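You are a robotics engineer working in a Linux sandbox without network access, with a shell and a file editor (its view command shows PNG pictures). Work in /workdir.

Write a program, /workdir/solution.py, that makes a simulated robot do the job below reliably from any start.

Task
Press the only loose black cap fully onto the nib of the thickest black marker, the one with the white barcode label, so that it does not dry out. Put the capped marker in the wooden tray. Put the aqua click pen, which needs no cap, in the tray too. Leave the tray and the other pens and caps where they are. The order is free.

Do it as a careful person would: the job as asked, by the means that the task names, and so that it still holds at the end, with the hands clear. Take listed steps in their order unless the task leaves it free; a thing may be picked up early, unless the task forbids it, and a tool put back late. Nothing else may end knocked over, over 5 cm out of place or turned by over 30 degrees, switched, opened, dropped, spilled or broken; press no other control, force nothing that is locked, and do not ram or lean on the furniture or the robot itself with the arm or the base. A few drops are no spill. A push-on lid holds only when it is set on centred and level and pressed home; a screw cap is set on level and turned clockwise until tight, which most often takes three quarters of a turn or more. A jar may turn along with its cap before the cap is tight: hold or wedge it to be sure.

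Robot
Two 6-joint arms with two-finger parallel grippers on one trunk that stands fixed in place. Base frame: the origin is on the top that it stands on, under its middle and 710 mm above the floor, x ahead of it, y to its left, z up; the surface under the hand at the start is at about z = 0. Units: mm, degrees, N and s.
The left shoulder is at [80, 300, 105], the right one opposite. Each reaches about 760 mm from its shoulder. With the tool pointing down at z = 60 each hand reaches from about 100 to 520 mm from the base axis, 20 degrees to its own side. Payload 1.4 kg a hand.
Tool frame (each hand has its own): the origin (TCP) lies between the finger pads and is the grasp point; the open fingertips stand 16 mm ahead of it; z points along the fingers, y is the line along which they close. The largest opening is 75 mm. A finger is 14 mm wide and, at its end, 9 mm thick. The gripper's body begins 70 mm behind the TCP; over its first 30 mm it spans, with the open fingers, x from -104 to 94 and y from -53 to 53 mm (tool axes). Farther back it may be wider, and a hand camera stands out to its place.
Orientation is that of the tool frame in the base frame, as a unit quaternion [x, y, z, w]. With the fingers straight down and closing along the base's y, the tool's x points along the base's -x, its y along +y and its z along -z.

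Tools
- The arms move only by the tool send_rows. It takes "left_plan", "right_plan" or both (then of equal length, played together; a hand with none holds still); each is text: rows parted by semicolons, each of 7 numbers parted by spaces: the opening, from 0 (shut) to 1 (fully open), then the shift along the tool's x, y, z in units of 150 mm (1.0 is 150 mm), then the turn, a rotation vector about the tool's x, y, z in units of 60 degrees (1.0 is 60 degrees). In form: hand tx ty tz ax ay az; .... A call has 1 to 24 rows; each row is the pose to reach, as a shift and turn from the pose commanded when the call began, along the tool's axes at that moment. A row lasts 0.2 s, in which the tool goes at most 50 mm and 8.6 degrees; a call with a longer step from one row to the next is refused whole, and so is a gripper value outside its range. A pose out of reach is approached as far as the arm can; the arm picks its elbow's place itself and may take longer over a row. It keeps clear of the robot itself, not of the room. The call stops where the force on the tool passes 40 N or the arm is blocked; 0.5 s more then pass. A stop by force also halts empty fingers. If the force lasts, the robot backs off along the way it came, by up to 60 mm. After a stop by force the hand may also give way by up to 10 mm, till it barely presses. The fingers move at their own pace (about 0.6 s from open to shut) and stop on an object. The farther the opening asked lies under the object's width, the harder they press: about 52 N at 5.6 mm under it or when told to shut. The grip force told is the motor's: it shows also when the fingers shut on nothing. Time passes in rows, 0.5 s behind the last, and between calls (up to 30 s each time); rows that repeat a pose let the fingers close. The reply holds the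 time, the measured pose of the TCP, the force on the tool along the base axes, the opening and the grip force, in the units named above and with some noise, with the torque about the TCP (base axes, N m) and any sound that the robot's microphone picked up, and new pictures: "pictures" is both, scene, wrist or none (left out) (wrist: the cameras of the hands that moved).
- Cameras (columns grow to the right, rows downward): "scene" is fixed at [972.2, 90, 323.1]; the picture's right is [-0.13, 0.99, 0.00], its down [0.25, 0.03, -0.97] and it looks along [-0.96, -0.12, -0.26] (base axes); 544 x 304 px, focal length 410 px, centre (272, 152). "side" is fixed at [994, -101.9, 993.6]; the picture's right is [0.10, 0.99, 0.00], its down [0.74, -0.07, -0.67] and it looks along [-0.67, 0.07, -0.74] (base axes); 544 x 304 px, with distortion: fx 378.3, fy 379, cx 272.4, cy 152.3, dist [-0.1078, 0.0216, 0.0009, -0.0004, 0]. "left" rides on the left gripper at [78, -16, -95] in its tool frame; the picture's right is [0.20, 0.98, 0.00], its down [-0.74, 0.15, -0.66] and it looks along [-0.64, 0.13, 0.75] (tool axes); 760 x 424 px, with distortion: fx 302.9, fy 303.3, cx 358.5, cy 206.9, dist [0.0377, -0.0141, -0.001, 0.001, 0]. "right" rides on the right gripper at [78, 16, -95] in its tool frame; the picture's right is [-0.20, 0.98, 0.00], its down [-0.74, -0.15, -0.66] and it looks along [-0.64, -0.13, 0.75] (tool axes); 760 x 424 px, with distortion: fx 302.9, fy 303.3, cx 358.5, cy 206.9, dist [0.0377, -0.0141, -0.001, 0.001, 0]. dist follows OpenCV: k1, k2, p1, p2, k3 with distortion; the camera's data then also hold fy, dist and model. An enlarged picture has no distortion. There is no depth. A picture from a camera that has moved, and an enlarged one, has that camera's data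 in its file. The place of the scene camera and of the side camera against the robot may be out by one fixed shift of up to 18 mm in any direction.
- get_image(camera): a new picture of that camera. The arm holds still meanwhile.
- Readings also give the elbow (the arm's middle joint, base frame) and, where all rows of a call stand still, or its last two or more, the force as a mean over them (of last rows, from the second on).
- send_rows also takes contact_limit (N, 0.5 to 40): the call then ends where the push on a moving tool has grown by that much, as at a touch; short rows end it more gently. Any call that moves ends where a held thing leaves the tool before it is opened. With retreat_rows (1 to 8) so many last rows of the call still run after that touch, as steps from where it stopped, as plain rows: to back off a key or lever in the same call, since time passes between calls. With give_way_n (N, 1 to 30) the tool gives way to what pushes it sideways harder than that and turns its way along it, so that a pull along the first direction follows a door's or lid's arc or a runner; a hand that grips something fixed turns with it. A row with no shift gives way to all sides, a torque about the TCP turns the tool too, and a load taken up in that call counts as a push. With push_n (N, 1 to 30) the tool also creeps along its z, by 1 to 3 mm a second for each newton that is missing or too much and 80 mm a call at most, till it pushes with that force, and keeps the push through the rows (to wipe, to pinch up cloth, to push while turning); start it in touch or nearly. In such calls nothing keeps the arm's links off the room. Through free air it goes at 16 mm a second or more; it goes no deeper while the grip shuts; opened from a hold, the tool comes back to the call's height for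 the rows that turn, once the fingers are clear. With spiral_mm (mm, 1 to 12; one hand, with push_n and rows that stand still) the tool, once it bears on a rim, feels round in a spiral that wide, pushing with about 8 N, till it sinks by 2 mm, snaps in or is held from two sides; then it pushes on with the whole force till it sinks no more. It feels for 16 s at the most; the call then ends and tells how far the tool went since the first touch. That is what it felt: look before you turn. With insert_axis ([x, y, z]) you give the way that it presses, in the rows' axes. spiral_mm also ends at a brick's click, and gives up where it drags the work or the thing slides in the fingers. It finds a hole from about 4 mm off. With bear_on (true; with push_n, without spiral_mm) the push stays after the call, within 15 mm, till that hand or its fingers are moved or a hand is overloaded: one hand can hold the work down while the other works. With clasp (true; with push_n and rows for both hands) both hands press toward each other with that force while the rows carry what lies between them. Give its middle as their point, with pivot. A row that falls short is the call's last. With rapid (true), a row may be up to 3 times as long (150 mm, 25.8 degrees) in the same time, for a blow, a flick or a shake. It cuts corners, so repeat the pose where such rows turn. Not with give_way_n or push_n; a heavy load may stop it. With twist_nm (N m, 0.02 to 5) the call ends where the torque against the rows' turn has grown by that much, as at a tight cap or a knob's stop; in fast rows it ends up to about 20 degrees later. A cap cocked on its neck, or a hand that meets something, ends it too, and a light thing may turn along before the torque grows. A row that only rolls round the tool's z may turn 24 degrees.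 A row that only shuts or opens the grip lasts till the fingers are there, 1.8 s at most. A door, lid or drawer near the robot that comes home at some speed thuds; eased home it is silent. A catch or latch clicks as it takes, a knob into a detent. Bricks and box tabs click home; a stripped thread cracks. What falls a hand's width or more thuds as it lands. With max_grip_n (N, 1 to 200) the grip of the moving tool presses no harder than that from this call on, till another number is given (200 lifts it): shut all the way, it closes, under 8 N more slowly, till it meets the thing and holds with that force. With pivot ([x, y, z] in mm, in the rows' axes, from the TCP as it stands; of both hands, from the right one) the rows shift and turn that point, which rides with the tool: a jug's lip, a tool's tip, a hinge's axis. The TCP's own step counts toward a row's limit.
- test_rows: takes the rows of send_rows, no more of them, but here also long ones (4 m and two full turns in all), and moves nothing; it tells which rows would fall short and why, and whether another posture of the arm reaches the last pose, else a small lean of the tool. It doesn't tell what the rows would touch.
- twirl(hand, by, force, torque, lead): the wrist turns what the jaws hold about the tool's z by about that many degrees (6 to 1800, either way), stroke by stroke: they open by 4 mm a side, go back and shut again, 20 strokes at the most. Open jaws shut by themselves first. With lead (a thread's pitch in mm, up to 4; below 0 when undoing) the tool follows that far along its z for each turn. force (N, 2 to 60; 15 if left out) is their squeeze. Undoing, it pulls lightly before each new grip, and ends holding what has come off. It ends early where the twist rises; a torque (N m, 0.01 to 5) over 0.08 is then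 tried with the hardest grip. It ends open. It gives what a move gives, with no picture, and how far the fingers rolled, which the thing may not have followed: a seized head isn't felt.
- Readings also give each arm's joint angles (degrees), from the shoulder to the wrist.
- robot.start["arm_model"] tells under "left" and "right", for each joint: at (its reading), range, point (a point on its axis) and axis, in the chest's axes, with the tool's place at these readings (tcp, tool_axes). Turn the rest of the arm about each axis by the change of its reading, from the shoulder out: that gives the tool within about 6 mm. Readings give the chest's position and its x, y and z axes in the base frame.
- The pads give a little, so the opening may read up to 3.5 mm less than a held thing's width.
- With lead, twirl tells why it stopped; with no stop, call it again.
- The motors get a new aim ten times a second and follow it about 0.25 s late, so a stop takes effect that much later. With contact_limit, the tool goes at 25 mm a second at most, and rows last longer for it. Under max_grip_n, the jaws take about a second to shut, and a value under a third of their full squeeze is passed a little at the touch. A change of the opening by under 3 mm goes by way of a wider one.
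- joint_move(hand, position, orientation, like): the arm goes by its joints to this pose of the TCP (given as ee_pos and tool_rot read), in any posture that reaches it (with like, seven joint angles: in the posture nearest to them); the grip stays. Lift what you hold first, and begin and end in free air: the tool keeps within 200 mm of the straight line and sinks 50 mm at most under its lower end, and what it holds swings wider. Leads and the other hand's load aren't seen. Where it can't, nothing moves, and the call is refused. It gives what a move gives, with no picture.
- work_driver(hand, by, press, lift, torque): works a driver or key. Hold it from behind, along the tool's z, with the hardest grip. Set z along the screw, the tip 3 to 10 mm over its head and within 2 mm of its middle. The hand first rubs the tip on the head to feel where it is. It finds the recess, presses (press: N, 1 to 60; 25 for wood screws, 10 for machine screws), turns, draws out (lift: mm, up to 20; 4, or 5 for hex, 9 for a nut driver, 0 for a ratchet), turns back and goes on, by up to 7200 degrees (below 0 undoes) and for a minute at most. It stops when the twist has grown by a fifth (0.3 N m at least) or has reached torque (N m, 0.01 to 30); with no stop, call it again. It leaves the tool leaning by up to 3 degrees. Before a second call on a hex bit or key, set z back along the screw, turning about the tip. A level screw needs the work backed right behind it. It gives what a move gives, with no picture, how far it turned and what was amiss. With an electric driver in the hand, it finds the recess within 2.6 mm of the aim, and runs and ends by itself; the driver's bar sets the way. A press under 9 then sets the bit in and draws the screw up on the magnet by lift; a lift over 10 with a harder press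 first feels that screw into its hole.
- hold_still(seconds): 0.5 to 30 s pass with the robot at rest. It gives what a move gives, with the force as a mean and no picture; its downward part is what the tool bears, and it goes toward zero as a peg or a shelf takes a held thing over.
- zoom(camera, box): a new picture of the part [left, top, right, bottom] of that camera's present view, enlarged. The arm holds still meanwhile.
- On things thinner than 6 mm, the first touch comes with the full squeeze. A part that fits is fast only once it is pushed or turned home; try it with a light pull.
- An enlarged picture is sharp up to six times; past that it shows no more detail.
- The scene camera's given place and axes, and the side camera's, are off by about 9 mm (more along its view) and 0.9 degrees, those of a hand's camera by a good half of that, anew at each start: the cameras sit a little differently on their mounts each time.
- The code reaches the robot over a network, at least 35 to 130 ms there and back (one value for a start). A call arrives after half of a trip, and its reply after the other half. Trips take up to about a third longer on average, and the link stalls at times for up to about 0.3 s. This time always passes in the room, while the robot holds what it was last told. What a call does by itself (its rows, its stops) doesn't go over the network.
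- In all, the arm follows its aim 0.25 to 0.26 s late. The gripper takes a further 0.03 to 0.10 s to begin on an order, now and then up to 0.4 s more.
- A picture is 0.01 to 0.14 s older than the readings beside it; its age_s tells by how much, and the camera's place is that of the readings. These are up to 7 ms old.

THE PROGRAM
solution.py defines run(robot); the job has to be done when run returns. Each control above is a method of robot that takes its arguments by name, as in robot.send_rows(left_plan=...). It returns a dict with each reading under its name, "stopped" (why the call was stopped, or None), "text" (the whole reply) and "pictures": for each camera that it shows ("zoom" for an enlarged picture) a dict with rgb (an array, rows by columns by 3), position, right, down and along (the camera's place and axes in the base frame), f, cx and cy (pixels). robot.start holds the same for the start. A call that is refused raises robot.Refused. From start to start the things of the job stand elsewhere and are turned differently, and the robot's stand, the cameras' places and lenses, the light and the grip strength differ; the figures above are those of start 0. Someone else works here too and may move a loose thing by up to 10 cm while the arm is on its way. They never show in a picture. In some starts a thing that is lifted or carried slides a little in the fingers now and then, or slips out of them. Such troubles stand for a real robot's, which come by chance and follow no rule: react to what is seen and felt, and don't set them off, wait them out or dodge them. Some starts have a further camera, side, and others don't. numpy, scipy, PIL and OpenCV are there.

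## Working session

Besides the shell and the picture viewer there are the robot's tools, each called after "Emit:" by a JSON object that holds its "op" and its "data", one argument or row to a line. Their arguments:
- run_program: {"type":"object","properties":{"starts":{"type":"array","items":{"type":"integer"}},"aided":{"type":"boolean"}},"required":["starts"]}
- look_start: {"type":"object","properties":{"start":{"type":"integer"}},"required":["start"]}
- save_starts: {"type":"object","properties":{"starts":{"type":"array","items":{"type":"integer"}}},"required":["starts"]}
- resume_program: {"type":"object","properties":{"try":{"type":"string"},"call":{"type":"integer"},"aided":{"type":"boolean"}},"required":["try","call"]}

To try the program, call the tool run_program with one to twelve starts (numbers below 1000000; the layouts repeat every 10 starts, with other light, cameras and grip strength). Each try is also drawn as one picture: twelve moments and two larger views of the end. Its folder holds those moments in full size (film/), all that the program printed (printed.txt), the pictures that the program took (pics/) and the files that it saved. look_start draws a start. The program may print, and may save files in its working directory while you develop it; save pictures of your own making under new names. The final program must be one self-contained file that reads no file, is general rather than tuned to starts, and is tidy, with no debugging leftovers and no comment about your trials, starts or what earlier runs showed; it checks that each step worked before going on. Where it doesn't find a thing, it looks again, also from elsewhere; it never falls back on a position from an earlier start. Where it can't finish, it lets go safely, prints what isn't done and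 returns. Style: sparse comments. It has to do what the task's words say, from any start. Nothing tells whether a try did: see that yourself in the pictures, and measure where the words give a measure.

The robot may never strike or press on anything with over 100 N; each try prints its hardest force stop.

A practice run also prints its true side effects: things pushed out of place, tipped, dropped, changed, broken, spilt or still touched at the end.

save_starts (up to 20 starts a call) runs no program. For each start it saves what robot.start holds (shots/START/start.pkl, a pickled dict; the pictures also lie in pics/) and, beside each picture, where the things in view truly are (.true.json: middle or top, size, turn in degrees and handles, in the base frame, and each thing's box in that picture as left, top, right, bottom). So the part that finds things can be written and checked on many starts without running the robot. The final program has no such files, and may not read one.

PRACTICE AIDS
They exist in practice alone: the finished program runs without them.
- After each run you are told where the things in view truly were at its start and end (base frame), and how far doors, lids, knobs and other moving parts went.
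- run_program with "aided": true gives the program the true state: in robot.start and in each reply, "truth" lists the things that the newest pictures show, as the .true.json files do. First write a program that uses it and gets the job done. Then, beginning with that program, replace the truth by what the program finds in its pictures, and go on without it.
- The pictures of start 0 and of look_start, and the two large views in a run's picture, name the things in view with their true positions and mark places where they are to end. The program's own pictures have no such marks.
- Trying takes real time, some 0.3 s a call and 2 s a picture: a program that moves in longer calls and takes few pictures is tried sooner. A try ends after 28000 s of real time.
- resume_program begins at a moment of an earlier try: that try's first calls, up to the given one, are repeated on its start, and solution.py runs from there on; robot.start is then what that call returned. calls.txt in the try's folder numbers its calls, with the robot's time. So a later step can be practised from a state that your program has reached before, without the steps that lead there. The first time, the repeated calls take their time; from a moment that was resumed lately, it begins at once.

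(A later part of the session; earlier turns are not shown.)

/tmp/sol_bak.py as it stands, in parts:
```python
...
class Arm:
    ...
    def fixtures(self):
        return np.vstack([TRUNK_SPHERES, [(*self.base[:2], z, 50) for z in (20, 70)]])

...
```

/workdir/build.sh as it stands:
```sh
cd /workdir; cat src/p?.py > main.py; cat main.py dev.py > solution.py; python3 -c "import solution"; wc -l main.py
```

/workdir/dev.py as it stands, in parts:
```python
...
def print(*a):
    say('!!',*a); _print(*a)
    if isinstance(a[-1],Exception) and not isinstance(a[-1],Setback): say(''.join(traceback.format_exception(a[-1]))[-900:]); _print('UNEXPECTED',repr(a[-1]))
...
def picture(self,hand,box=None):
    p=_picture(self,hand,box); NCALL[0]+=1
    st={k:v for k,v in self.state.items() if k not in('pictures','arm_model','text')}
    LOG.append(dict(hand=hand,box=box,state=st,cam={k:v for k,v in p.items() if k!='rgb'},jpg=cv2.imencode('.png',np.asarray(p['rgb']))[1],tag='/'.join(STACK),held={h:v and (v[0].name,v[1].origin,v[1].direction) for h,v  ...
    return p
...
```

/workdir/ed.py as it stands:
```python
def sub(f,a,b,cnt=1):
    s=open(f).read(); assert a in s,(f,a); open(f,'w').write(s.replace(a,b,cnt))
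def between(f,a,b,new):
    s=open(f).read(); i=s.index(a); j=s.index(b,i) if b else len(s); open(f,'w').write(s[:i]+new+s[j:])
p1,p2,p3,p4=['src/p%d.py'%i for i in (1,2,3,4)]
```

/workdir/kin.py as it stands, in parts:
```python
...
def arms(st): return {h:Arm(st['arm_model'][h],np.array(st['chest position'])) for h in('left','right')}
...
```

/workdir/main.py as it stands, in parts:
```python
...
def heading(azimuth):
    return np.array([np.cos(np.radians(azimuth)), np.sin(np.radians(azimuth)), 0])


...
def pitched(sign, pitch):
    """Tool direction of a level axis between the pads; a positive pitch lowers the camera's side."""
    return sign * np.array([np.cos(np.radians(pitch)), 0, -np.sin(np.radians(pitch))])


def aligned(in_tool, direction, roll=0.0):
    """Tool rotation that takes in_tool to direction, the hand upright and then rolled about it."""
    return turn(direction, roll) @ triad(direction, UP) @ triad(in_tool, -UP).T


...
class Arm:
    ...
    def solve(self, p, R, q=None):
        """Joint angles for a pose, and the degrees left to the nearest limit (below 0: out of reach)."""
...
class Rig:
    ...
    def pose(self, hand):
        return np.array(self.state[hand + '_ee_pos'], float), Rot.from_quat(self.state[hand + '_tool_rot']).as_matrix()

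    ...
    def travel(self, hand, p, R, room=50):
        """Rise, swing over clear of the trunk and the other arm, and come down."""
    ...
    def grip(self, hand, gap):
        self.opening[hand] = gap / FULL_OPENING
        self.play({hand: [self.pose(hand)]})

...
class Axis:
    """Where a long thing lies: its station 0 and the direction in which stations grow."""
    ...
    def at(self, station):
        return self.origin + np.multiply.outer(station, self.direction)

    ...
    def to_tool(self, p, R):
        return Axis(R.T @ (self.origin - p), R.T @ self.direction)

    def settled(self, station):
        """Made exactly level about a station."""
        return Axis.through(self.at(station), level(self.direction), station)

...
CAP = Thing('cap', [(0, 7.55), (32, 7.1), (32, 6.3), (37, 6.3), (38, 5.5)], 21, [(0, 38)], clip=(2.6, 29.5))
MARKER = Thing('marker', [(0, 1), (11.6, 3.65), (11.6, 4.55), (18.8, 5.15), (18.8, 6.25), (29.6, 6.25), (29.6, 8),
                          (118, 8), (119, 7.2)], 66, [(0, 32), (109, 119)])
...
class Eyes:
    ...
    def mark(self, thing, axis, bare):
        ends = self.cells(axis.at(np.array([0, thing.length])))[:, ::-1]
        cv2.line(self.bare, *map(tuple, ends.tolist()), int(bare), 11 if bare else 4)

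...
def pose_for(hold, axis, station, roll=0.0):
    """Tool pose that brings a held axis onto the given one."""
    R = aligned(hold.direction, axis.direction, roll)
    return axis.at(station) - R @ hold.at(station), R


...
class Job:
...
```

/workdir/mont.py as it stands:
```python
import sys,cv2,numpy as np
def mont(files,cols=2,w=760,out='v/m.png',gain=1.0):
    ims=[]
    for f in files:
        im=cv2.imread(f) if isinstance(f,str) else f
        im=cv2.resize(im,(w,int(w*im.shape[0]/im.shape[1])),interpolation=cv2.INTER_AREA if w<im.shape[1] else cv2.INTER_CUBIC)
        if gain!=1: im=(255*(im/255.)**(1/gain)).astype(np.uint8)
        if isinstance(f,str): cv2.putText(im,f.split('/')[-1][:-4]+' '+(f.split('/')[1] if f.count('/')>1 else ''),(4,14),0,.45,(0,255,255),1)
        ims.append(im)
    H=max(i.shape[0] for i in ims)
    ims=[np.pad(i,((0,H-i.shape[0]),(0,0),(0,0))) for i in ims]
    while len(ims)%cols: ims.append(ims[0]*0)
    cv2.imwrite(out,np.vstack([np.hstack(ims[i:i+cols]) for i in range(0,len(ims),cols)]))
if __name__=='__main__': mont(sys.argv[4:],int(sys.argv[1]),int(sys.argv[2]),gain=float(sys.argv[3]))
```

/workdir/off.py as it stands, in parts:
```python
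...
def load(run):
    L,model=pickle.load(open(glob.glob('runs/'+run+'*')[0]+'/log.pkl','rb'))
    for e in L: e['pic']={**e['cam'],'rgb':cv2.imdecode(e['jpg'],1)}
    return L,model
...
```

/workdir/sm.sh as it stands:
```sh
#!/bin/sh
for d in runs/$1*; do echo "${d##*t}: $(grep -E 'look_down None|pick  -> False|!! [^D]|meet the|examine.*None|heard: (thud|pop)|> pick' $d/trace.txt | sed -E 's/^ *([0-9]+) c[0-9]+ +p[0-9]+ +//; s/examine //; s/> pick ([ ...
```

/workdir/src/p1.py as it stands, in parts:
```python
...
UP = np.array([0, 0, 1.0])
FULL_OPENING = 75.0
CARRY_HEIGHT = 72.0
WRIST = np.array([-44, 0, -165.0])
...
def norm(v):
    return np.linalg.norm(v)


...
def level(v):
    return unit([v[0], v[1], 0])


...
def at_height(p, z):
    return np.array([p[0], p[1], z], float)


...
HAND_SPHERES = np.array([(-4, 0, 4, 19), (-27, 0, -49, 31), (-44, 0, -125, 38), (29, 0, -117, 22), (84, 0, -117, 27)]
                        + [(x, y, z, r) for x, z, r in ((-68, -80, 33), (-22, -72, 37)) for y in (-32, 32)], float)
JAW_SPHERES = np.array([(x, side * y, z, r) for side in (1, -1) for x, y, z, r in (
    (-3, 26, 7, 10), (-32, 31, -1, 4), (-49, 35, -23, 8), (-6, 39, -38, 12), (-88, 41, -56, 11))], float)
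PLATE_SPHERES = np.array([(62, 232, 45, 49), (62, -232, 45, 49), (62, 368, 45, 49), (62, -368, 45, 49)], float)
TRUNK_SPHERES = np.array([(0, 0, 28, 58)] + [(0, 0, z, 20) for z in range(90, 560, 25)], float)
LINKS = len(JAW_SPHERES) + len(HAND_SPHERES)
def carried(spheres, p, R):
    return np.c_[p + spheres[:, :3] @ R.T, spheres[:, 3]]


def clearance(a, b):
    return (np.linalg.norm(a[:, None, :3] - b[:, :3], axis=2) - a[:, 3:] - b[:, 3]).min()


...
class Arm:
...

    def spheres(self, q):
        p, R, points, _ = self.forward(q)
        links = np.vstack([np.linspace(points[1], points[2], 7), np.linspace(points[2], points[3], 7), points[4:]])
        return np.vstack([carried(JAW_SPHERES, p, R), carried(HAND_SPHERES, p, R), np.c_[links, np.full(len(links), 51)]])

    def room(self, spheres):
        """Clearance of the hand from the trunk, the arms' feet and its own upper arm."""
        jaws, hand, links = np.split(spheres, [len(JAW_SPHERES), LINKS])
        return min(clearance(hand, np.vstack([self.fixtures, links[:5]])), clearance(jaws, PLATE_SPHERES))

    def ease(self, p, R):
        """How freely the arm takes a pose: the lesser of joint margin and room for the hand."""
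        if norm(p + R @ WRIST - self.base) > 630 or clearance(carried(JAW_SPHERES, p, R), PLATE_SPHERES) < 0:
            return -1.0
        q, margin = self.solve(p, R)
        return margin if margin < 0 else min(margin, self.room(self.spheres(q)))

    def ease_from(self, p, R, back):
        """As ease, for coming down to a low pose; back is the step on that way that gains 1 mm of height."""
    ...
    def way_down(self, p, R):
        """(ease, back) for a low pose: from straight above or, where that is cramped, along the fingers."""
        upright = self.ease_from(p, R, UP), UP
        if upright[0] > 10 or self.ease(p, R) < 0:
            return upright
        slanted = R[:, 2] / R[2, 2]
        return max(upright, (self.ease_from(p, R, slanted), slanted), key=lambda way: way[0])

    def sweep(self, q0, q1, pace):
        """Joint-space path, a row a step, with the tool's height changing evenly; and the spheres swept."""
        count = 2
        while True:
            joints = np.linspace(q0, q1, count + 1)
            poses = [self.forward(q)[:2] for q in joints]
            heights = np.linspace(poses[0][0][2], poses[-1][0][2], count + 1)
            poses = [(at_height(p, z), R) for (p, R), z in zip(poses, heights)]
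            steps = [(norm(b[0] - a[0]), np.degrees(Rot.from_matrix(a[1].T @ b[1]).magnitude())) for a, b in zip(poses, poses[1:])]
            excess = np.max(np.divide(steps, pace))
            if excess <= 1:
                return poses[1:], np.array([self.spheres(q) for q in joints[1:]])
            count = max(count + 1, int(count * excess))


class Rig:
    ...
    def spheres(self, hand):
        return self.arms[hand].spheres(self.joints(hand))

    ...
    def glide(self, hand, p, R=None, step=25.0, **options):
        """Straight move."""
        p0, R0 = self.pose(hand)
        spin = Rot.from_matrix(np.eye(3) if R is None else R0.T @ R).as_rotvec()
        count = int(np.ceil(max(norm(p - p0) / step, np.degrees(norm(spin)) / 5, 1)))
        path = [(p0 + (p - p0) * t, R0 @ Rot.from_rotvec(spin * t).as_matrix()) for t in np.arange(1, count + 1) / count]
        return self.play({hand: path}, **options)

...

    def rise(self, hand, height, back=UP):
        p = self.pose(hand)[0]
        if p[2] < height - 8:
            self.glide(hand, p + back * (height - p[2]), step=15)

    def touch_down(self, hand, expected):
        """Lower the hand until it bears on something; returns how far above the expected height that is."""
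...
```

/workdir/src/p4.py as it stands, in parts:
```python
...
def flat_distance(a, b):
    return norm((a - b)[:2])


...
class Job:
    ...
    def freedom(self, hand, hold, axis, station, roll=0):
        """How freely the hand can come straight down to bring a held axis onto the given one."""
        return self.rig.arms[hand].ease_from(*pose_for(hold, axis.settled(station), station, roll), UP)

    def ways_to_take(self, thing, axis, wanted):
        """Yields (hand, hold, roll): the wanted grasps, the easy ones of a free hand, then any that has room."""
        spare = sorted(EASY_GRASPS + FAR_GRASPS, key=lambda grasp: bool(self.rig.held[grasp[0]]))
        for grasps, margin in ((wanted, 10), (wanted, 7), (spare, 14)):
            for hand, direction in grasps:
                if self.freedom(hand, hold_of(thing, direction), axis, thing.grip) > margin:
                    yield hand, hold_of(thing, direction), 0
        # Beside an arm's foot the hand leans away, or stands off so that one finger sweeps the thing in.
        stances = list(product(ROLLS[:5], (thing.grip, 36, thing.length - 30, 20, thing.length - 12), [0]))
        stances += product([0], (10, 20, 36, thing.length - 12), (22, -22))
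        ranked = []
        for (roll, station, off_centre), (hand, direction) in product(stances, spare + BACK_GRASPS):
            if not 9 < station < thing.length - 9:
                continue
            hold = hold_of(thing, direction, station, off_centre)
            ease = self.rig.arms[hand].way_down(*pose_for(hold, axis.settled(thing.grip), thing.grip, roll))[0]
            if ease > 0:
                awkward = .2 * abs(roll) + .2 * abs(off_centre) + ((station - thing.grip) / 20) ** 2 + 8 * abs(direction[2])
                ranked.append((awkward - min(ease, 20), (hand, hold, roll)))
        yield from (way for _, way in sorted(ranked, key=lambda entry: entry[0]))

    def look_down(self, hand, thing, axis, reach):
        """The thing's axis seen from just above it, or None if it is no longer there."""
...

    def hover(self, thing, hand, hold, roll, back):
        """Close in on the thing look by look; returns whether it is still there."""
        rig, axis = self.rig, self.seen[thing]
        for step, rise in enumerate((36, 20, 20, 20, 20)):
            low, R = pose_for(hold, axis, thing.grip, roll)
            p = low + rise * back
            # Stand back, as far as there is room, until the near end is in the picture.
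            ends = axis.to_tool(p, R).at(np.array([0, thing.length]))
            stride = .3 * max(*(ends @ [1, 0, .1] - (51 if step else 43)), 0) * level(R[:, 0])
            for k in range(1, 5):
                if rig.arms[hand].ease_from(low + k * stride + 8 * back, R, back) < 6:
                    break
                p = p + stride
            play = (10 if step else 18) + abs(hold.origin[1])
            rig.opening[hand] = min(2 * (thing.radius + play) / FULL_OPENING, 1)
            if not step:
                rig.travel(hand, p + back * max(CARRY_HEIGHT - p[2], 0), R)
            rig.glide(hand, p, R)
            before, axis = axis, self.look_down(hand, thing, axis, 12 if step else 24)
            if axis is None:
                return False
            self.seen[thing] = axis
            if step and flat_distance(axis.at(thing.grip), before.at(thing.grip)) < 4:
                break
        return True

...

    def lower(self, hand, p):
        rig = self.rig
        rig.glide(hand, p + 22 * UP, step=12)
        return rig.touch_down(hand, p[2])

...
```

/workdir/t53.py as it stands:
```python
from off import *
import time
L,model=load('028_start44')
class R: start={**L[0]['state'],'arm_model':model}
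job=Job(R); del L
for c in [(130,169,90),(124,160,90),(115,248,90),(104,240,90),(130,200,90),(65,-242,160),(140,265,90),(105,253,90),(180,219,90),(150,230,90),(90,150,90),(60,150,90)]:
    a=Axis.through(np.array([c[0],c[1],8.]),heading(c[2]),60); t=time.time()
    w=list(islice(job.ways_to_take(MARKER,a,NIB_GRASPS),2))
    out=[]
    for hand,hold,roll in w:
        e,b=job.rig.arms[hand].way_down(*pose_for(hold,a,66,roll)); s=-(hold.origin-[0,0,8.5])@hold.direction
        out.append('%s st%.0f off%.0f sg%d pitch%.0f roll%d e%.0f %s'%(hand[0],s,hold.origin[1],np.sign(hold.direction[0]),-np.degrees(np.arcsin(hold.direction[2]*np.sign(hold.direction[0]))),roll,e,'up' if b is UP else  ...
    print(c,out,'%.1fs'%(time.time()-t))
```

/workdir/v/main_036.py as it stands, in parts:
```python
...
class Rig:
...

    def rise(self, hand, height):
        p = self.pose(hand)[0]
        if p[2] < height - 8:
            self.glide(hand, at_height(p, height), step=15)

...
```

Emit:
{"op": "resume_program", "data": {
  "try": "runs/028_start44",
  "call": 4
}}

```text
start 44: the program ran to its end; ended at 17 s after 101 calls; force stops 0; side effects: none; picture: runs/041_start44/film.png
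truly, at the start (base frame, mm): thick black marker middle [180.0, 119.0, 8.0], turned -180.0 degrees; wooden pen tray middle [256.0, -290.0, 12.0], turned 112.0 degrees; aqua click pen middle [460.0, 14.0, 5.0], turned -160.0 degrees; pen holder middle [477.0, 326.0, 51.0], turned -83.0 degrees; black brush pen middle [373.0, 234.0, 5.0], turned -98.0 degrees; grey rollerball pen middle [334.0, 315.0, 5.0], turned -92.0 degrees; olive gel pen middle [333.0, 279.0, 4.0], turned -94.0 degrees; black double marker middle [367.0, 222.0, 5.0], turned -99.0 degrees; peach gel pen middle [346.0, 215.0, 5.0], turned -99.0 degrees; grey twin-tip pen middle [337.0, 206.0, 4.0], turned -100.0 degrees; long double marker cap middle [302.0, 233.0, 6.0], turned 81.0 degrees; black sign pen middle [357.0, 189.0, 5.0], turned -99.0 degrees; phone stand middle [452.0, -473.0, 37.0], turned -114.0 degrees; frosted gel pen middle [300.0, 131.0, 4.0], turned -97.0 degrees; charcoal pencil guard middle [369.0, 93.0, 4.0], turned -88.0 degrees; long red twin marker cap middle [362.0, 84.0, 5.0], turned -88.0 degrees
truly, at the end (base frame, mm): thick black marker middle [180.0, 119.0, 8.0], turned -180.0 degrees; wooden pen tray middle [256.0, -290.0, 12.0], turned 112.0 degrees; aqua click pen middle [460.0, 14.0, 5.0], turned -160.0 degrees; short grey twin marker cap middle [260.0, 74.0, 11.0], turned 92.0 degrees; white gel pen middle [286.0, 106.0, 4.0], turned -90.0 degrees; short fine liner cap middle [256.0, 51.0, 4.0], turned 90.0 degrees; frosted gel pen middle [300.0, 131.0, 4.0], turned -97.0 degrees; blue gel pen middle [290.0, 64.0, 9.0], turned -89.0 degrees; short black twin marker cap middle [258.0, 32.0, 4.0], turned 90.0 degrees; black charcoal pencil middle [308.0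, 91.0, 4.0], turned -88.0 degrees; black gel pen middle [298.0, 42.0, 4.0], turned -90.0 degrees; left table drawer middle [92.0, 230.0, -98.0], slid to 0.0 (shut 0.0, open 280.0); red twin marker middle [323.0, 82.0, 5.0], turned -88.0 degrees; grey twin marker middle [324.0, 76.0, 11.0], turned -88.0 degrees; long double marker cap middle [302.0, 233.0, 6.0], turned 81.0 degrees; dark sketching pencil middle [319.0, 59.0, 4.0], turned -90.0 degrees
truly, parts that move: left table drawer slides from 0 (shut) to 280 (open) mm: 0 at the start, 0 to 0 on the way, 0 at the end
```

```bash
cd /workdir && cat runs/041_start*/trace.txt | cut -c1-200
```

```text
    9 c2   p0   grip left 75 gap 75.0 f 0
    9 c2   p0   75 0.1 -26 0 0 [131.  188.8  24. ] model [ 8. 36. 48. 12. 90.] 8
    9 c2   p0   75 0.1 -26 0 0 [110.  182.5  24. ] model [ 2. 34. 50. 12. 94.] 1
    9 c2   p0   75 0.1 -26 0 0 [110.  173.8  50. ] model [  3.  36.  56.  28. 103.] 3
    9 c2   p0   75 0.1 -26 30 0 [110. 205.  24.] model [-4. 31. 47. 10. 92.] -1
   12 c3   p0   grip left 25 gap 24.9 f 0
   12 c3   p0   25 0.33 -26 0 0 [131.  212.5  24. ] model [-4. 18. 27. -9. 67.] -1
   12 c3   p0   25 0.33 -26 0 0 [110. 190.  24.] model [-4. 28. 42.  5. 86.] -1
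   12 c3   p0   25 0.33 -26 0 0 [110.  186.2  50. ] model [-9. 24. 44. 17. 90.] -1
   12 c3   p0   25 0.33 -26 30 0 [110. 205.  24.] model [-4. 31. 47. 10. 92.] -1
   14 c4   p0   grip left 25 gap 24.9 f 0
   14 c4   p0   25 1 -26 0 0 [131.  212.5  24. ] model [-4. 18. 27. -9. 67.] -1
   14 c4   p0   25 1 -26 0 0 [110. 190.  24.] model [-4. 28. 42.  5. 86.] -1
   14 c4   p0   25 1 -26 0 0 [110.  186.2  50. ] model [-9. 24. 44. 17. 90.] -1
   14 c4   p0   25 1 -26 30 0 [110. 205.  24.] model [-4. 31. 47. 10. 92.] -1
   16 c5   p0   grip left 0 gap 0.1 f 40
   16 c5   p0   0 0 -26 0 0 [131.  211.2  24. ] model [-3. 18. 28. -8. 68.] -1
   16 c5   p0   0 0 -26 0 0 [110. 200.  24.] model [-11.  19.  33.  -5.  76.] -1
   16 c5   p0   0 0 -26 0 0 [110.  207.5  50. ] model [-26.   4.  23.  -1.  69.] -1
   16 c5   p0   0 0 -26 30 0 [110.  206.2  24. ] model [-5. 30. 46.  9. 91.] -1
```

```bash
cd /workdir && echo 3000 > LIMIT && cat > hint.py <<'EOF'

def _run(robot):
    job=Job(robot); rig=job.rig; arm=rig.arms['left']
    R0=aligned(pitched(1,0),heading(140))
    rig.travel('left',np.array([230,170,72.]),R0)
    def bad(p,R):
        p0,Q=rig.pose('left')
        row=(rig.opening['left'],*(Q.T@(p-p0)/150),*(Rot.from_matrix(Q.T@R).as_rotvec(degrees=True)/60))
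        return robot.test_rows(left_plan=' '.join('%.5f'%v for v in row))['text']
    rng=np.random.default_rng(0); data=[]
    for gap in (26,48,72):
      rig.grip('left',gap); n=0
      while n<70:
        az=rng.uniform(-100,10); z=rng.choice([22,22,35,50,72])
        R=aligned(pitched(1,rng.choice([-33,-26,-15,0,12,24])),heading(rng.choice([rng.uniform(70,110),rng.uniform(60,270)])),rng.choice([0,0,10,-10,20,-20,30,-30]))
        P=lambda d: np.array([62,rng0,z])+d*heading(az)
        rng0=232 if az<-10 else 290
        if arm.solve(P(130),R)[1]<3 or arm.solve(P(70),R)[1]<1: continue
        lo,hi=36,164
        if 'short' in bad(P(hi),R): continue
        why=''
        for _ in range(7):
            m=(lo+hi)/2; t=bad(P(m),R)
            if 'short' in t: lo=m; why=t
            else: hi=m
        data.append((gap,P(hi),R,heading(az),why)); n+=1
    pickle.dump(data,open('guard.pkl','wb'))
EOF
cat main.py dev.py hint.py > solution.py
```

```text
(no output)
```

Emit:
{"op": "resume_program", "data": {
  "try": "runs/028_start44",
  "call": 4
}}

```text
start 44: the program ran to its end; ended at 84 s after 1720 calls; force stops 0; side effects: none; picture: runs/042_start44/film.png
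truly, at the start (base frame, mm): thick black marker middle [180.0, 119.0, 8.0], turned -180.0 degrees; wooden pen tray middle [256.0, -290.0, 12.0], turned 112.0 degrees; aqua click pen middle [460.0, 14.0, 5.0], turned -160.0 degrees; pen holder middle [477.0, 326.0, 51.0], turned -83.0 degrees; black brush pen middle [373.0, 234.0, 5.0], turned -98.0 degrees; grey rollerball pen middle [334.0, 315.0, 5.0], turned -92.0 degrees; olive gel pen middle [333.0, 279.0, 4.0], turned -94.0 degrees; black double marker middle [367.0, 222.0, 5.0], turned -99.0 degrees; peach gel pen middle [346.0, 215.0, 5.0], turned -99.0 degrees; grey twin-tip pen middle [337.0, 206.0, 4.0], turned -100.0 degrees; long double marker cap middle [302.0, 233.0, 6.0], turned 81.0 degrees; black sign pen middle [357.0, 189.0, 5.0], turned -99.0 degrees; phone stand middle [452.0, -473.0, 37.0], turned -114.0 degrees; frosted gel pen middle [300.0, 131.0, 4.0], turned -97.0 degrees; charcoal pencil guard middle [369.0, 93.0, 4.0], turned -88.0 degrees; long red twin marker cap middle [362.0, 84.0, 5.0], turned -88.0 degrees
truly, at the end (base frame, mm): thick black marker middle [180.0, 119.0, 8.0], turned -180.0 degrees; wooden pen tray middle [256.0, -290.0, 12.0], turned 112.0 degrees; aqua click pen middle [460.0, 14.0, 5.0], turned -160.0 degrees; frosted gel pen middle [300.0, 131.0, 4.0], turned -97.0 degrees; white gel pen middle [286.0, 106.0, 4.0], turned -90.0 degrees; short grey twin marker cap middle [260.0, 74.0, 11.0], turned 92.0 degrees; long double marker cap middle [302.0, 233.0, 6.0], turned 81.0 degrees; black charcoal pencil middle [308.0, 91.0, 4.0], turned -88.0 degrees; blue gel pen middle [290.0, 64.0, 9.0], turned -89.0 degrees; grey twin-tip pen middle [337.0,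 206.0, 4.0], turned -100.0 degrees; short fine liner cap middle [256.0, 51.0, 4.0], turned 90.0 degrees; red twin marker middle [323.0, 82.0, 5.0], turned -88.0 degrees; grey twin marker middle [324.0, 76.0, 11.0], turned -88.0 degrees; black sign pen middle [357.0, 189.0, 5.0], turned -99.0 degrees; peach gel pen middle [346.0, 215.0, 5.0], turned -99.0 degrees; dark sketching pencil middle [319.0, 59.0, 4.0], turned -90.0 degrees
```

```bash
cd /workdir && cat > t56.py <<'EOF'
from off import *
L,model=load('028_start44')
class R: start={**L[0]['state'],'arm_model':model}
job=Job(R); arm=job.rig.arms['left']
D=[d for d in pickle.load(open('runs/042_start44/guard.pkl','rb')) if 'meet' in d[4]]
print(len(D))
Q=[arm.solve(d[1],d[2])[0] for d in D]; LK=[arm.spheres(q)[LINKS:] for q in Q]
def parts(J,H,plate,foot,linkr):
    out=[]
    for (gap,p,Rr,_,_),lk in zip(D,LK):
        js=np.array([(x,s*(y+gap/2),z,r) for s in (1,-1) for x,y,z,r in J]); jw=carried(js,p,Rr); hw=carried(H,p,Rr)
        fx=arm.fixtures.copy(); fx[fx[:,3]==50,3]=foot; l=lk[:5].copy(); l[:,3]=linkr
        out.append((clearance(jw,np.array([plate])),clearance(hw,fx),clearance(hw,l),clearance(jw,fx),clearance(hw,np.array([plate]))))
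    return np.array(out)
old=np.array([arm.room(arm.spheres(q)) for q in Q]); g=np.array([d[0] for d in D])
for k in (26,48,72): print('old',k,np.percentile(old[g==k],[0,10,50,90,100]))
J0=np.array([(0,4,12,8),(-32,6,-1,4),(-49,10,-23,8),(-6,14,-38,12),(-88,16,-56,11)],float)
P=parts(J0,HAND_SPHERES,(62,232,45,49),50,51); m=P[:,:3].min(1)
for k in range(3): print('part',k,(P[:,:3].argmin(1)==k).sum(),np.percentile(m[P[:,:3].argmin(1)==k],[0,10,50,90,100]))
def res(x):
    P=parts(x[:20].reshape(5,4),HAND_SPHERES,(*x[20:23],49),x[23],x[24]); return np.r_[P[:,:3].min(1),(x-x0)/12]
x0=np.r_[J0.ravel(),62,232,45,50,51]
r=least_squares(res,x0,loss='soft_l1',f_scale=2,max_nfev=30); print(r.x.round()); P=parts(r.x[:20].reshape(5,4),HAND_SPHERES,(*r.x[20:23],49),*r.x[23:]); m=P[:,:3].min(1)
for k in range(3): print('part',k,(P[:,:3].argmin(1)==k).sum(),np.percentile(m[P[:,:3].argmin(1)==k],[0,10,50,90,100]))
for i in np.argsort(-np.abs(m))[:10]: print(D[i][0],D[i][1],'x',D[i][2][:,0].round(1),'z',D[i][2][:,2].round(1),P[i].round())
EOF
python3 t56.py
```

```text
208
old 26 [-40.6 -19.1  -8.    4.1   9.2]
old 48 [-27.2 -13.9  -2.9   5.   12.4]
old 72 [-40.8 -12.5   0.1   9.4  20.4]
part 0 75 [-26.9  -7.3  -2.6   2.4  16.5]
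part 1 7 [-14.  -10.7  -4.8   2.9   2.9]
part 2 126 [-40.8 -18.7  -5.    6.   20.4]
[  4.   5.   8.  -2. -41.   9.   4.   4. -51.  11. -26.   7.  -1.  15. -49.  11. -86.  12. -54.   8.  62. 224.  43.  41.  45.]
part 0 88 [-10.2  -3.6  -0.1   3.7  10.7]
part 1 6 [-14.  -11.3  -2.9   2.9   2.9]
part 2 114 [-34.8 -13.    0.3  11.2  26.4]
72 [139.9 213.9  35. ] x [-0.9 -0.2  0.4] z [-0.2 -0.6 -0.8] [ 23.  28. -35.  28.  15.]
26 [180.  287.2  50. ] x [-0.9 -0.5 -0. ] z [ 0.2 -0.3 -0.9] [ 84.  28. -35.  52.  56.]
26 [124.  291.7  22. ] x [-0.8 -0.4  0.5] z [-0.5 -0.2 -0.8] [ 37.   6. -29.  11.  29.]
72 [168.8 296.5  72. ] x [-0.3  1.  -0. ] z [-0.5 -0.1 -0.9] [42. 49. 26. 34. 61.]
72 [113.6 296.1  22. ] x [-1.  -0.2  0.2] z [-0.3  0.3 -0.9] [ 10.  -3. -22.  20.  16.]
48 [ 95.2 186.9  50. ] x [-0.8  0.6  0.2] z [-0.4 -0.2 -0.9] [ -3.  50. -21.  54. -15.]
72 [200.1 305.4  22. ] x [-0.5  0.8 -0. ] z [ 0.1  0.1 -1. ] [43. 44. 20. 43. 41.]
26 [176.5 279.3  72. ] x [0.1 0.9 0.4] z [ 0.4  0.3 -0.8] [ 22.  14. -18.  33.  -3.]
48 [185.8 283.6  35. ] x [-0.9  0.4 -0. ] z [-0.2 -0.5 -0.9] [67. 56. 18. 77. 71.]
48 [154.9 293.3  72. ] x [-0.1  1.   0.2] z [-0.5  0.1 -0.8] [27. 34. 18. 29. 47.]
```

```bash
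cd /workdir && cat >> t56.py <<'EOF'
print('---')
PR=np.array([d[1] for d in D]); RR=np.array([d[2] for d in D]); G=g/2; LK=np.array(LK)
def W(S): return PR[:,None]+np.einsum('nij,nkj->nki',RR,np.broadcast_to(S,(len(D),)+S.shape[-2:])[...,:3])
def cl(A,ra,B,rb): return (np.linalg.norm(A[:,:,None]-B[...,None,:,:],axis=-1)-ra[None,:,None]-rb).reshape(len(A),-1).min(1)
def model(x):
    J=x[:12].reshape(3,4); js=np.concatenate([J,J*[1,-1,1,1]]); js=js[None]+G[:,None,None]*np.array([[0,1,0,0]]*3+[[0,-1,0,0]]*3)
    H=HAND_SPHERES.copy(); H[3]=x[12:16]; H[4]=x[16:20]
    jw=W(js); hw=W(H); fx=arm.fixtures.copy(); fx[fx[:,3]==50,3]=x[20]
    return np.c_[cl(jw,js[0,:,3],np.array([[x[21],x[22],x[23]]]),49),cl(hw,H[:,3],fx[:,:3],fx[:,3]),cl(hw,H[:,3],LK[:,:5,:3],x[24:29])]
x0=np.r_[0,4,12,8,-49,10,-23,8,-6,14,-38,12, 29,0,-117,22,84,-16,-117,27,50,62,232,45,[51]*5].astype(float)
best=None; rng=np.random.default_rng(0)
for t in range(25):
    r=least_squares(lambda x:np.r_[model(x).min(1),(x-x0)/10],x0+rng.normal(0,7,len(x0))*(t>0),loss='soft_l1',f_scale=2,max_nfev=40)
    if best is None or r.cost<best.cost: best=r
print(best.x.round()); P=model(best.x); m=P.min(1)
for k in range(3): print('part',k,(P.argmin(1)==k).sum(),np.percentile(m[P.argmin(1)==k],[0,10,50,90,100]))
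for i in np.argsort(-np.abs(m))[:6]: print(D[i][0],D[i][1],'x',D[i][2][:,0].round(1),'z',D[i][2][:,2].round(1),P[i].round())
EOF
python3 t56.py | sed -n '/---/,$p'
```

```text
---
[   1.    4.    9.    0.  -59.   12.  -41.   11.   -6.   10.  -45.   13.   32.  -16. -116.   32.   86.  -20. -118.   24.   40.   62.  225.   43.   41.   41.   32.   31.   47.]
part 0 91 [-13.7  -2.8  -0.1   3.   24.4]
part 1 8 [-14.  -10.2  -1.8   2.8   2.9]
part 2 109 [-14.4  -4.9   0.    7.3  30.8]
72 [168.8 296.5  72. ] x [-0.3  1.  -0. ] z [-0.5 -0.1 -0.9] [53. 49. 31.]
72 [152.3 278.9  50. ] x [-0.1  0.9  0.4] z [-0.6  0.3 -0.8] [24. 38. 30.]
48 [154.9 293.3  72. ] x [-0.1  1.   0.2] z [-0.5  0.1 -0.8] [49. 35. 22.]
72 [158.  288.9  22. ] x [-0.3  1.  -0. ] z [-0.5 -0.1 -0.9] [31. 39. 18.]
72 [134.1 170.2  22. ] x [-0.2  0.9  0.5] z [ 0.5  0.5 -0.7] [18. 19. 15.]
26 [176.5 279.3  72. ] x [0.1 0.9 0.4] z [ 0.4  0.3 -0.8] [ 18.  15. -14.]
```

```bash
cd /workdir && python3 - <<'EOF'
from ed import *
between(p1,"JAW_SPHERES = ","TRUNK_SPHERES =",'''JAW_SPHERES = np.array([(x, side * y, z, r) for side in (1, -1)
                        for x, y, z, r in ((1, 4, 9, 4), (-59, 12, -41, 15), (-6, 10, -45, 17))], float)
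PLATE_SPHERES = np.array([(62, y, 43, 45) for y in (225, 375, -225, -375)], float)
''')
sub(p1,'''def clearance(a, b):''','''def jaw_spheres(p, R, gap):
    return carried(JAW_SPHERES + np.sign(JAW_SPHERES) * [0, gap / 2, 0, 0], p, R)


def clearance(a, b):''')
sub(p1,"    def spheres(self, q):\n        p, R, points","    def spheres(self, q, gap=52):\n        p, R, points")
sub(p1,"np.vstack([carried(JAW_SPHERES, p, R), carried(HAND","np.vstack([jaw_spheres(p, R, gap), carried(HAND")
between(p1,"    def ease(self, p, R):","    def sweep(",'''    def ease(self, p, R, gap=52):
        """How freely the arm takes a pose: the lesser of joint margin and room for the hand."""
        if norm(p + R @ WRIST - self.base) > 630 or clearance(jaw_spheres(p, R, gap), PLATE_SPHERES) < 0:
            return -1.0
        q, margin = self.solve(p, R)
        return margin if margin < 0 else min(margin, self.room(self.spheres(q, gap)))

    def ease_down(self, p, R, gap=52):
        """As ease, for coming straight down to a low pose."""
        ease = np.inf
        for height, weight in ((p[2], 1), (CARRY_HEIGHT, 3), (50, 2)):
            ease = min(ease, weight * self.ease(at_height(p, height), R, gap))
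            if ease < 0:
                break
        return ease

''')
sub(p1,"def rise(self, hand, height, back=UP):","def rise(self, hand, height):")
sub(p1,"self.glide(hand, p + back * (height - p[2]), step=15)","self.glide(hand, at_height(p, height), step=15)")
sub(p4,'''ease_from(*pose_for(hold, axis.settled(station), station, roll), UP)
''','''ease_down(*pose_for(hold, axis.settled(station), station, roll))

    def way_in(self, thing, axis, hand, hold, roll):
        """(ease, lead): the hand comes straight down or, if that is cramped, farther out by lead and slides in."""
        arm, span = self.rig.arms[hand], 2 * (thing.radius + abs(hold.origin[1]))
        p, R = pose_for(hold, axis.settled(thing.grip), thing.grip, roll)
        straight = arm.ease_down(p, R, span + 24), np.zeros(3)
        if straight[0] > 8 or (ease := arm.ease(p, R, span + 10)) < 0:
            return straight
        lead = np.copysign(20, (p - axis.at(thing.length / 2)) @ axis.direction) * level(axis.direction)
        return max(straight, (min(ease, arm.ease_down(p + lead, R, span + 10)) - 1, lead), key=lambda way: way[0])
''')
sub(p4,'''            ease = self.rig.arms[hand].way_down(*pose_for(hold, axis.settled(thing.grip), thing.grip, roll))[0]
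            if ease > 0:
                awkward = .2 * abs(roll) +''','''            ease, lead = self.way_in(thing, axis, hand, hold, roll)
            if ease > -1:
                awkward = .2 * (abs(roll) + norm(lead)) +''')
between(p4,'    def hover(','    def lower(','''    def hover(self, thing, hand, hold, roll, lead):
        """Close in on the thing look by look; returns whether it is still there."""
        rig, axis = self.rig, self.seen[thing]
        for step, rise in enumerate((36, 20, 20, 20, 20)):
            play = 5 if lead.any() else 10 if step else 18
            gap = min(2 * (thing.radius + abs(hold.origin[1]) + play), FULL_OPENING)
            p, R = pose_for(hold, axis, thing.grip, roll)
            p = p + lead + rise * UP
            # Stand back, as far as there is room, until the near end is in the picture.
            ends = axis.to_tool(p, R).at(np.array([0, thing.length]))
            stride = .3 * max(*(ends @ [1, 0, .1] - (51 if step else 43)), 0) * level(R[:, 0])
            for _ in range(4):
                p = p + stride * (rig.arms[hand].ease_down(p + stride, R, gap) > 6)
            rig.opening[hand] = gap / FULL_OPENING
            (rig.glide if step else rig.travel)(hand, p, R)
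            before, axis = axis, self.look_down(hand, thing, axis, 12 if step else 24)
            if axis is None:
                return False
            self.seen[thing] = axis
            if step and flat_distance(axis.at(thing.grip), before.at(thing.grip)) < 4:
                break
        return True

    def close_on(self, thing, hand, hold, roll, lead):
        """Go down to the table round the thing and shut; returns whether the opening then fits it."""
        rig = self.rig
        p, R = pose_for(hold, self.seen[thing], thing.grip, roll)
        rig.glide(hand, p + lead + 12 * UP, R, step=8)
        lower_finger = (thing.radius + 12) * abs(R[2, 1])
        if flat_distance(rig.pose(hand)[0], p + lead) > 7:
            return False
        if rig.touch_down(hand, p[2] + lower_finger) > (8 if thing.black else 16):
            return False
        if lead.any():
            rig.glide(hand, rig.pose(hand)[0] + 5 * UP)
            rig.glide(hand, at_height(p, rig.pose(hand)[0][2]), R, step=2)
        if lower_finger > 2 or lead.any():
            rig.grip(hand, 2 * thing.radius + 5)
            rig.touch_down(hand, rig.pose(hand)[0][2])
        rig.grip(hand, 0)
        if 1.05 * thing.radius < rig.gap(hand) < 2 * thing.radius + (3.5 if thing is CAP else 1.2):
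            return True
        rig.grip(hand, 2 * thing.radius + 16)
        return False

    def pick(self, thing, hand, hold, roll):
        """Take the thing from where it was last seen; returns whether it is held."""
        rig = self.rig
        lead = self.way_in(thing, self.seen[thing], hand, hold, roll)[1]
        if self.hover(thing, hand, hold, roll, lead) and self.close_on(thing, hand, hold, roll, lead):
            rig.held[hand] = thing, Axis(hold.origin * [1, 0, 1], hold.direction)
            self.eyes.mark(thing, self.seen[thing], bare=True)
        if lead.any():
            rig.glide(hand, rig.pose(hand)[0] + lead + 8 * UP, step=5)
        rig.rise(hand, CARRY_HEIGHT)
        return bool(rig.held[hand])

''')
sub('t53.py',"job.rig.arms[hand].way_down(*pose_for(hold,a,66,roll))","job.way_in(MARKER,a,hand,hold,roll)")
sub('t53.py',"'up' if b is UP else 'slant'","'slide' if b.any() else 'up'")
EOF
sh build.sh; python3 t53.py; echo 200 > LIMIT
```

```text
1585 main.py
(130, 169, 90) ['l st66 off0 sg1 pitch0 roll20 e23 up', 'l st66 off0 sg1 pitch-15 roll10 e23 up'] 3.2s
(124, 160, 90) ['l st66 off0 sg1 pitch0 roll20 e25 up', 'l st66 off0 sg1 pitch-15 roll10 e23 up'] 2.8s
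(115, 248, 90) ['l st20 off0 sg1 pitch-33 roll10 e1 slide', 'l st10 off-22 sg1 pitch-33 roll0 e5 slide'] 0.4s
(104, 240, 90) ['l st10 off-22 sg1 pitch-26 roll0 e4 slide', 'l st10 off-22 sg1 pitch-33 roll0 e5 slide'] 0.3s
(130, 200, 90) ['l st36 off0 sg1 pitch0 roll20 e22 up', 'l st36 off0 sg1 pitch-15 roll10 e23 up'] 2.0s
(65, -242, 160) ['l st107 off22 sg-1 pitch-33 roll0 e10 up', 'r st107 off0 sg-1 pitch-26 roll20 e5 slide'] 0.9s
(140, 265, 90) ['l st20 off0 sg1 pitch0 roll20 e11 up', 'l st36 off0 sg1 pitch-15 roll20 e9 up'] 1.8s
(105, 253, 90) [] 0.2s
(180, 219, 90) ['l st66 off0 sg1 pitch12 roll0 e12 up', 'l st66 off0 sg1 pitch0 roll0 e24 up'] 0.0s
(150, 230, 90) ['l st36 off0 sg1 pitch0 roll20 e24 up', 'l st20 off0 sg1 pitch0 roll10 e20 up'] 3.6s
(90, 150, 90) ['l st66 off0 sg1 pitch-15 roll20 e21 up', 'l st36 off0 sg1 pitch0 roll20 e21 up'] 2.8s
(60, 150, 90) ['r st20 off0 sg-1 pitch12 roll10 e18 up', 'r st20 off22 sg-1 pitch12 roll0 e20 up'] 2.6s
```

```bash
cd /workdir && python3 - <<'EOF'
from ed import *
sub(p4,"span + 10)) - 1, lead)","span + 10)), lead)")
sub(p4,"if ease > -1:","if ease > 0:")
sub(p4,"awkward - min(ease, 20),","awkward - min(ease, 20) - 2 * min(ease, 6),")
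EOF
sh build.sh; echo 260 > LIMIT
```

```text
1585 main.py
```

Emit:
{"op": "resume_program", "data": {
  "try": "runs/036_start113",
  "call": 45
}}

```text
start 113: the program ran to its end; ended at 540 s after 262 calls; force stops 0; side effects: none; picture: runs/043_start113/film.png
truly, at the start (base frame, mm): thick black marker middle [130.0, 169.0, 8.0], turned -180.0 degrees; wooden pen tray middle [387.0, -165.0, 12.0], turned -32.0 degrees; aqua click pen middle [410.0, 64.0, 5.0], turned -160.0 degrees; pen holder middle [427.0, 376.0, 51.0], turned -83.0 degrees; black brush pen middle [323.0, 284.0, 5.0], turned -98.0 degrees; black double marker middle [317.0, 272.0, 5.0], turned -99.0 degrees; phone stand middle [402.0, -423.0, 37.0], turned -114.0 degrees; peach gel pen middle [296.0, 265.0, 5.0], turned -99.0 degrees; black sign pen middle [307.0, 239.0, 5.0], turned -99.0 degrees; grey twin-tip pen middle [287.0, 256.0, 4.0], turned -100.0 degrees; olive gel pen middle [283.0, 329.0, 4.0], turned -94.0 degrees; grey rollerball pen middle [284.0, 365.0, 5.0], turned -92.0 degrees; long double marker cap middle [252.0, 283.0, 6.0], turned 81.0 degrees; white gel pen cap middle [290.0, 156.0, 4.0], turned -90.0 degrees; pen button middle [391.0, 117.0, 4.0], slid to -0.0 (shut 0.0, open 5.0); long red twin marker cap middle [312.0, 134.0, 5.0], turned -88.0 degrees
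truly, at the end (base frame, mm): thick black marker middle [385.0, -181.0, 13.0], turned 58.0 degrees; wooden pen tray middle [387.0, -164.0, 12.0], turned -31.0 degrees; aqua click pen middle [207.0, -100.0, 5.0], turned 110.0 degrees; long grey twin marker cap middle [313.0, 127.0, 12.0], turned -88.0 degrees; charcoal pencil guard middle [319.0, 143.0, 4.0], turned -88.0 degrees; pen button middle [259.0, -81.0, 4.0], slid to -0.0 (shut 0.0, open 5.0); long red twin marker cap middle [312.0, 134.0, 5.0], turned -88.0 degrees; sketching pencil guard middle [323.0, 109.0, 4.0], turned -90.0 degrees; blue gel pen cap middle [300.0, 116.0, 9.0], turned -89.0 degrees; long fine liner cap middle [311.0, 101.0, 5.0], turned -90.0 degrees; red gel pen cap middle [298.0, 122.0, 4.0], turned -88.0 degrees; white gel pen cap middle [290.0, 157.0, 4.0], turned -90.0 degrees; black gel pen cap middle [305.0, 92.0, 5.0], turned -90.0 degrees; long black twin marker cap middle [312.0, 81.0, 4.0], turned -90.0 degrees; plain twin-tip pen cap middle [322.0, 62.0, 4.0], turned -142.0 degrees; grey twin marker middle [274.0, 126.0, 11.0], turned -88.0 degrees
truly, parts that move: pen button slides from 0 (shut) to 5 (open) mm: -0 at the start, -0 to -0 on the way, -0 at the end; broad pen nib turns from 0 (shut) to 2 (open) degrees: 0 at the start, 0 to 0 on the way, 0 at the end
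CUT OFF: call budget of the trial
```

```bash
cd /workdir && n=$(grep -n '> pick' runs/043_start113/trace.txt | head -1 | cut -d: -f1); sed -n "$((n-1)),$((n+50))p" runs/043_start113/trace.txt | grep -v -E ' match|glide|sightings|> find|examine' | sed 's/left hand out of reach, approached as far as the arm can//' | cut -c1-130
```

```text
  268 c90  p31   find  -> Ax([107 177  15] az90 el0)
  268 c90  p31   > pick marker left Ax([ -9 -22   4] az0 el26) 0
  276 c92  p32    look_down Ax([109 184  18] az90 el0)
  278 c94  p33    look_down Ax([109 185  16] az90 el0)
  281 c96  p33    touch_down -1.4 z=22.0 F=[-1.5, 0.8, -0.3]
  282 c98  p33     TEXT [": row 11 (row 11: the arm would meet the robot's body; short by 3.0 mm and 0.0 degrees)"]
  285 c99  p33    grip left 21 gap 21.6 f 0
  287 c100 p33    touch_down -7.7 z=19.7 F=[0.4, -1.6, 0.4]
  288 c101 p33    grip left 0 gap 6.3 f 52
  289 c102 p33    grip left 32 gap 32.0 f 0
  292 c104 p33   pick  -> False
  298 c107 p35   find  -> Ax([133 178  14] az94 el0)
  298 c107 p35   > pick marker left Ax([-19   0   3] az0 el15) 10
  312 c112 p36    look_down Ax([132 188  12] az94 el0)
  312 c113 p36     TEXT [": row 1 (row 1: the arm would meet the robot's body; short by 20.0 mm and 0.0 degrees)"]
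  313 c114 p37    look_down Ax([133 188  12] az94 el0)
  317 c116 p37    touch_down -1.3 z=21.8 F=[-0.8, 0.2, -0.4]
  318 c117 p37    grip left 21 gap 20.8 f 0
  319 c118 p37    touch_down -1.6 z=20.5 F=[-0.5, -1.2, 2.0]
  320 c119 p37    grip left 0 gap 11.6 f 52
  321 c120 p37   pick  -> True
  321 c120 p37   > lay_aside left [[left [ 1.   0.  -0.2]] [left [ 0.9  0.  -0.4]] [left [ 1.  0. -0.]]]
  336 c126 p37    touch_down 6.4 z=22.6 F=[-3.2, 3.7, -0.1]
  337 c127 p37    grip left 25 gap 24.5 f 0
  340 c131 p39   find  -> Ax([423 106  13] az82 el0)
  340 c131 p39   > pick marker left Ax([-65   0  22] az0 el-12) 0
  345 c134 p40    look_down Ax([424 110  11] az83 el0)
  347 c136 p41    look_down Ax([423 109  11] az82 el0)
```

```bash
cd /workdir && echo 420 > LIMIT
```

```text
(no output)
```

Emit:
{"op": "resume_program", "data": {
  "try": "runs/035_start69",
  "call": 124
}}

```text
start 69: the program ran to its end; ended at 1088 s after 421 calls; force stops 0; side effects: none; picture: runs/044_start69/film.png
truly, at the start (base frame, mm): thick black marker middle [180.0, 169.0, 8.0], turned -180.0 degrees; wooden pen tray middle [428.0, -146.0, 12.0], turned -10.0 degrees; aqua click pen middle [460.0, 64.0, 5.0], turned -160.0 degrees; black brush pen middle [373.0, 284.0, 5.0], turned -98.0 degrees; black double marker middle [367.0, 272.0, 5.0], turned -99.0 degrees; pen holder middle [477.0, 376.0, 51.0], turned -83.0 degrees; peach gel pen middle [346.0, 265.0, 5.0], turned -99.0 degrees; black sign pen middle [357.0, 239.0, 5.0], turned -99.0 degrees; grey twin-tip pen middle [337.0, 256.0, 4.0], turned -100.0 degrees; olive gel pen middle [333.0, 329.0, 4.0], turned -94.0 degrees; long double marker cap middle [302.0, 283.0, 6.0], turned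 81.0 degrees; grey rollerball pen middle [334.0, 365.0, 5.0], turned -92.0 degrees; phone stand middle [452.0, -423.0, 37.0], turned -114.0 degrees; frosted gel pen middle [300.0, 181.0, 4.0], turned -97.0 degrees; long red twin marker cap middle [362.0, 134.0, 5.0], turned -88.0 degrees; long grey twin marker cap middle [363.0, 127.0, 12.0], turned -88.0 degrees
truly, at the end (base frame, mm): thick black marker middle [48.0, -264.0, 9.0], turned -110.0 degrees; wooden pen tray middle [428.0, -146.0, 12.0], turned -10.0 degrees; aqua click pen middle [460.0, 64.0, 5.0], turned -160.0 degrees; peach gel pen middle [346.0, 265.0, 5.0], turned -99.0 degrees; long double marker cap middle [302.0, 283.0, 6.0], turned 81.0 degrees; grey twin-tip pen middle [337.0, 256.0, 4.0], turned -100.0 degrees; black double marker middle [367.0, 272.0, 5.0], turned -99.0 degrees; black brush pen middle [373.0, 284.0, 5.0], turned -98.0 degrees; black sign pen middle [357.0, 239.0, 5.0], turned -99.0 degrees; olive gel pen middle [333.0, 329.0, 4.0], turned -94.0 degrees; broad pen nib middle [276.0, 266.0, 4.0], turned to 0.0 degrees (shut 0.0, open 2.0); grey rollerball pen middle [334.0, 365.0, 5.0], turned -92.0 degrees; frosted gel pen middle [300.0, 181.0, 4.0], turned -97.0 degrees; scribble pad middle [275.0, -485.0, 5.0], turned -94.0 degrees; white gel pen cap middle [340.0, 156.0, 4.0], turned -90.0 degrees; white gel pen middle [286.0, 156.0, 4.0], turned -90.0 degrees
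truly, parts that move: broad pen nib turns from 0 (shut) to 2 (open) degrees: 0 at the start, 0 to 0 on the way, 0 at the end; pen button slides from 0 (shut) to 5 (open) mm: -0 at the start, -0 to -0 on the way, -0 at the end
Setback: the marker is not found
CUT OFF: call budget of the trial
```

```bash
cd /workdir && W=600 ./sm.sh 044; n=$(grep -n '> pick' runs/044_start69/trace.txt | head -1 | cut -d: -f1); sed -n "$((n-1)),$((n+36))p" runs/044_start69/trace.txt | grep -v -E ' match|glide|sightings|> find|examine' | sed 's/hand out of reach, approached as far as the arm can//' | cut -c1-130
```

```text
69: TEXT ['heard: thud'];marker None;marker None;marker None;marker None;marker None;marker None;marker None;marker None;marker None;marker None;marker None;!! the marker is not found;marker None;marker None;marker None;marker None;marker None;marker None;marker None;marker None;sed: invalid option -- '1'
Usage: sed [OPTION]... {script-only-if-no-other-script} [input-file]...

  -n, --quiet, --silent
                 suppress automatic printing of pattern space
      --debug
                 annotate program execution
  -e script, --expression=script
                 add the script to the commands to be executed
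  -f script-file, --file=script-file
                 add the contents of script-file to the commands to be executed
  --follow-symlinks
                 follow symlinks when processing in place
  -i[SUFFIX], --in-place[=SUFFIX]
                 edit files in place (makes backup if SUFFIX supplied)
  -l N, --line-length=N
                 specify the desired line-wrap length for the 'l' command
  --posix
                 disable all GNU extensions.
  -E, -r, --regexp-extended
                 use extended regular expressions in the script
                 (for portability use POSIX -E).
  -s, --separate
                 consider files as separate rather than as a single,
                 continuous long stream.
      --sandbox
                 operate in sandbox mode (disable e/r/w commands).
  -u, --unbuffered
                 load minimal amounts of data from the input files and flush
                 the output buffers more often
  -z, --null-data
                 separate lines by NUL characters
      --help     display this help and exit
      --version  output version information and exit

If no -e, --expression, -f, or --file option is given, then the first
non-option argument is taken as the sed script to interpret.  All
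remaining arguments are names of input files; if no input files are
specified, then the standard input is read.

GNU sed home page: <https://www.gnu.org/software/sed/>.
General help using GNU software: <https://www.gnu.org/gethelp/>.
```

```bash
cd /workdir && echo 700 > LIMIT && sh build.sh
```

```text
1585 main.py
```

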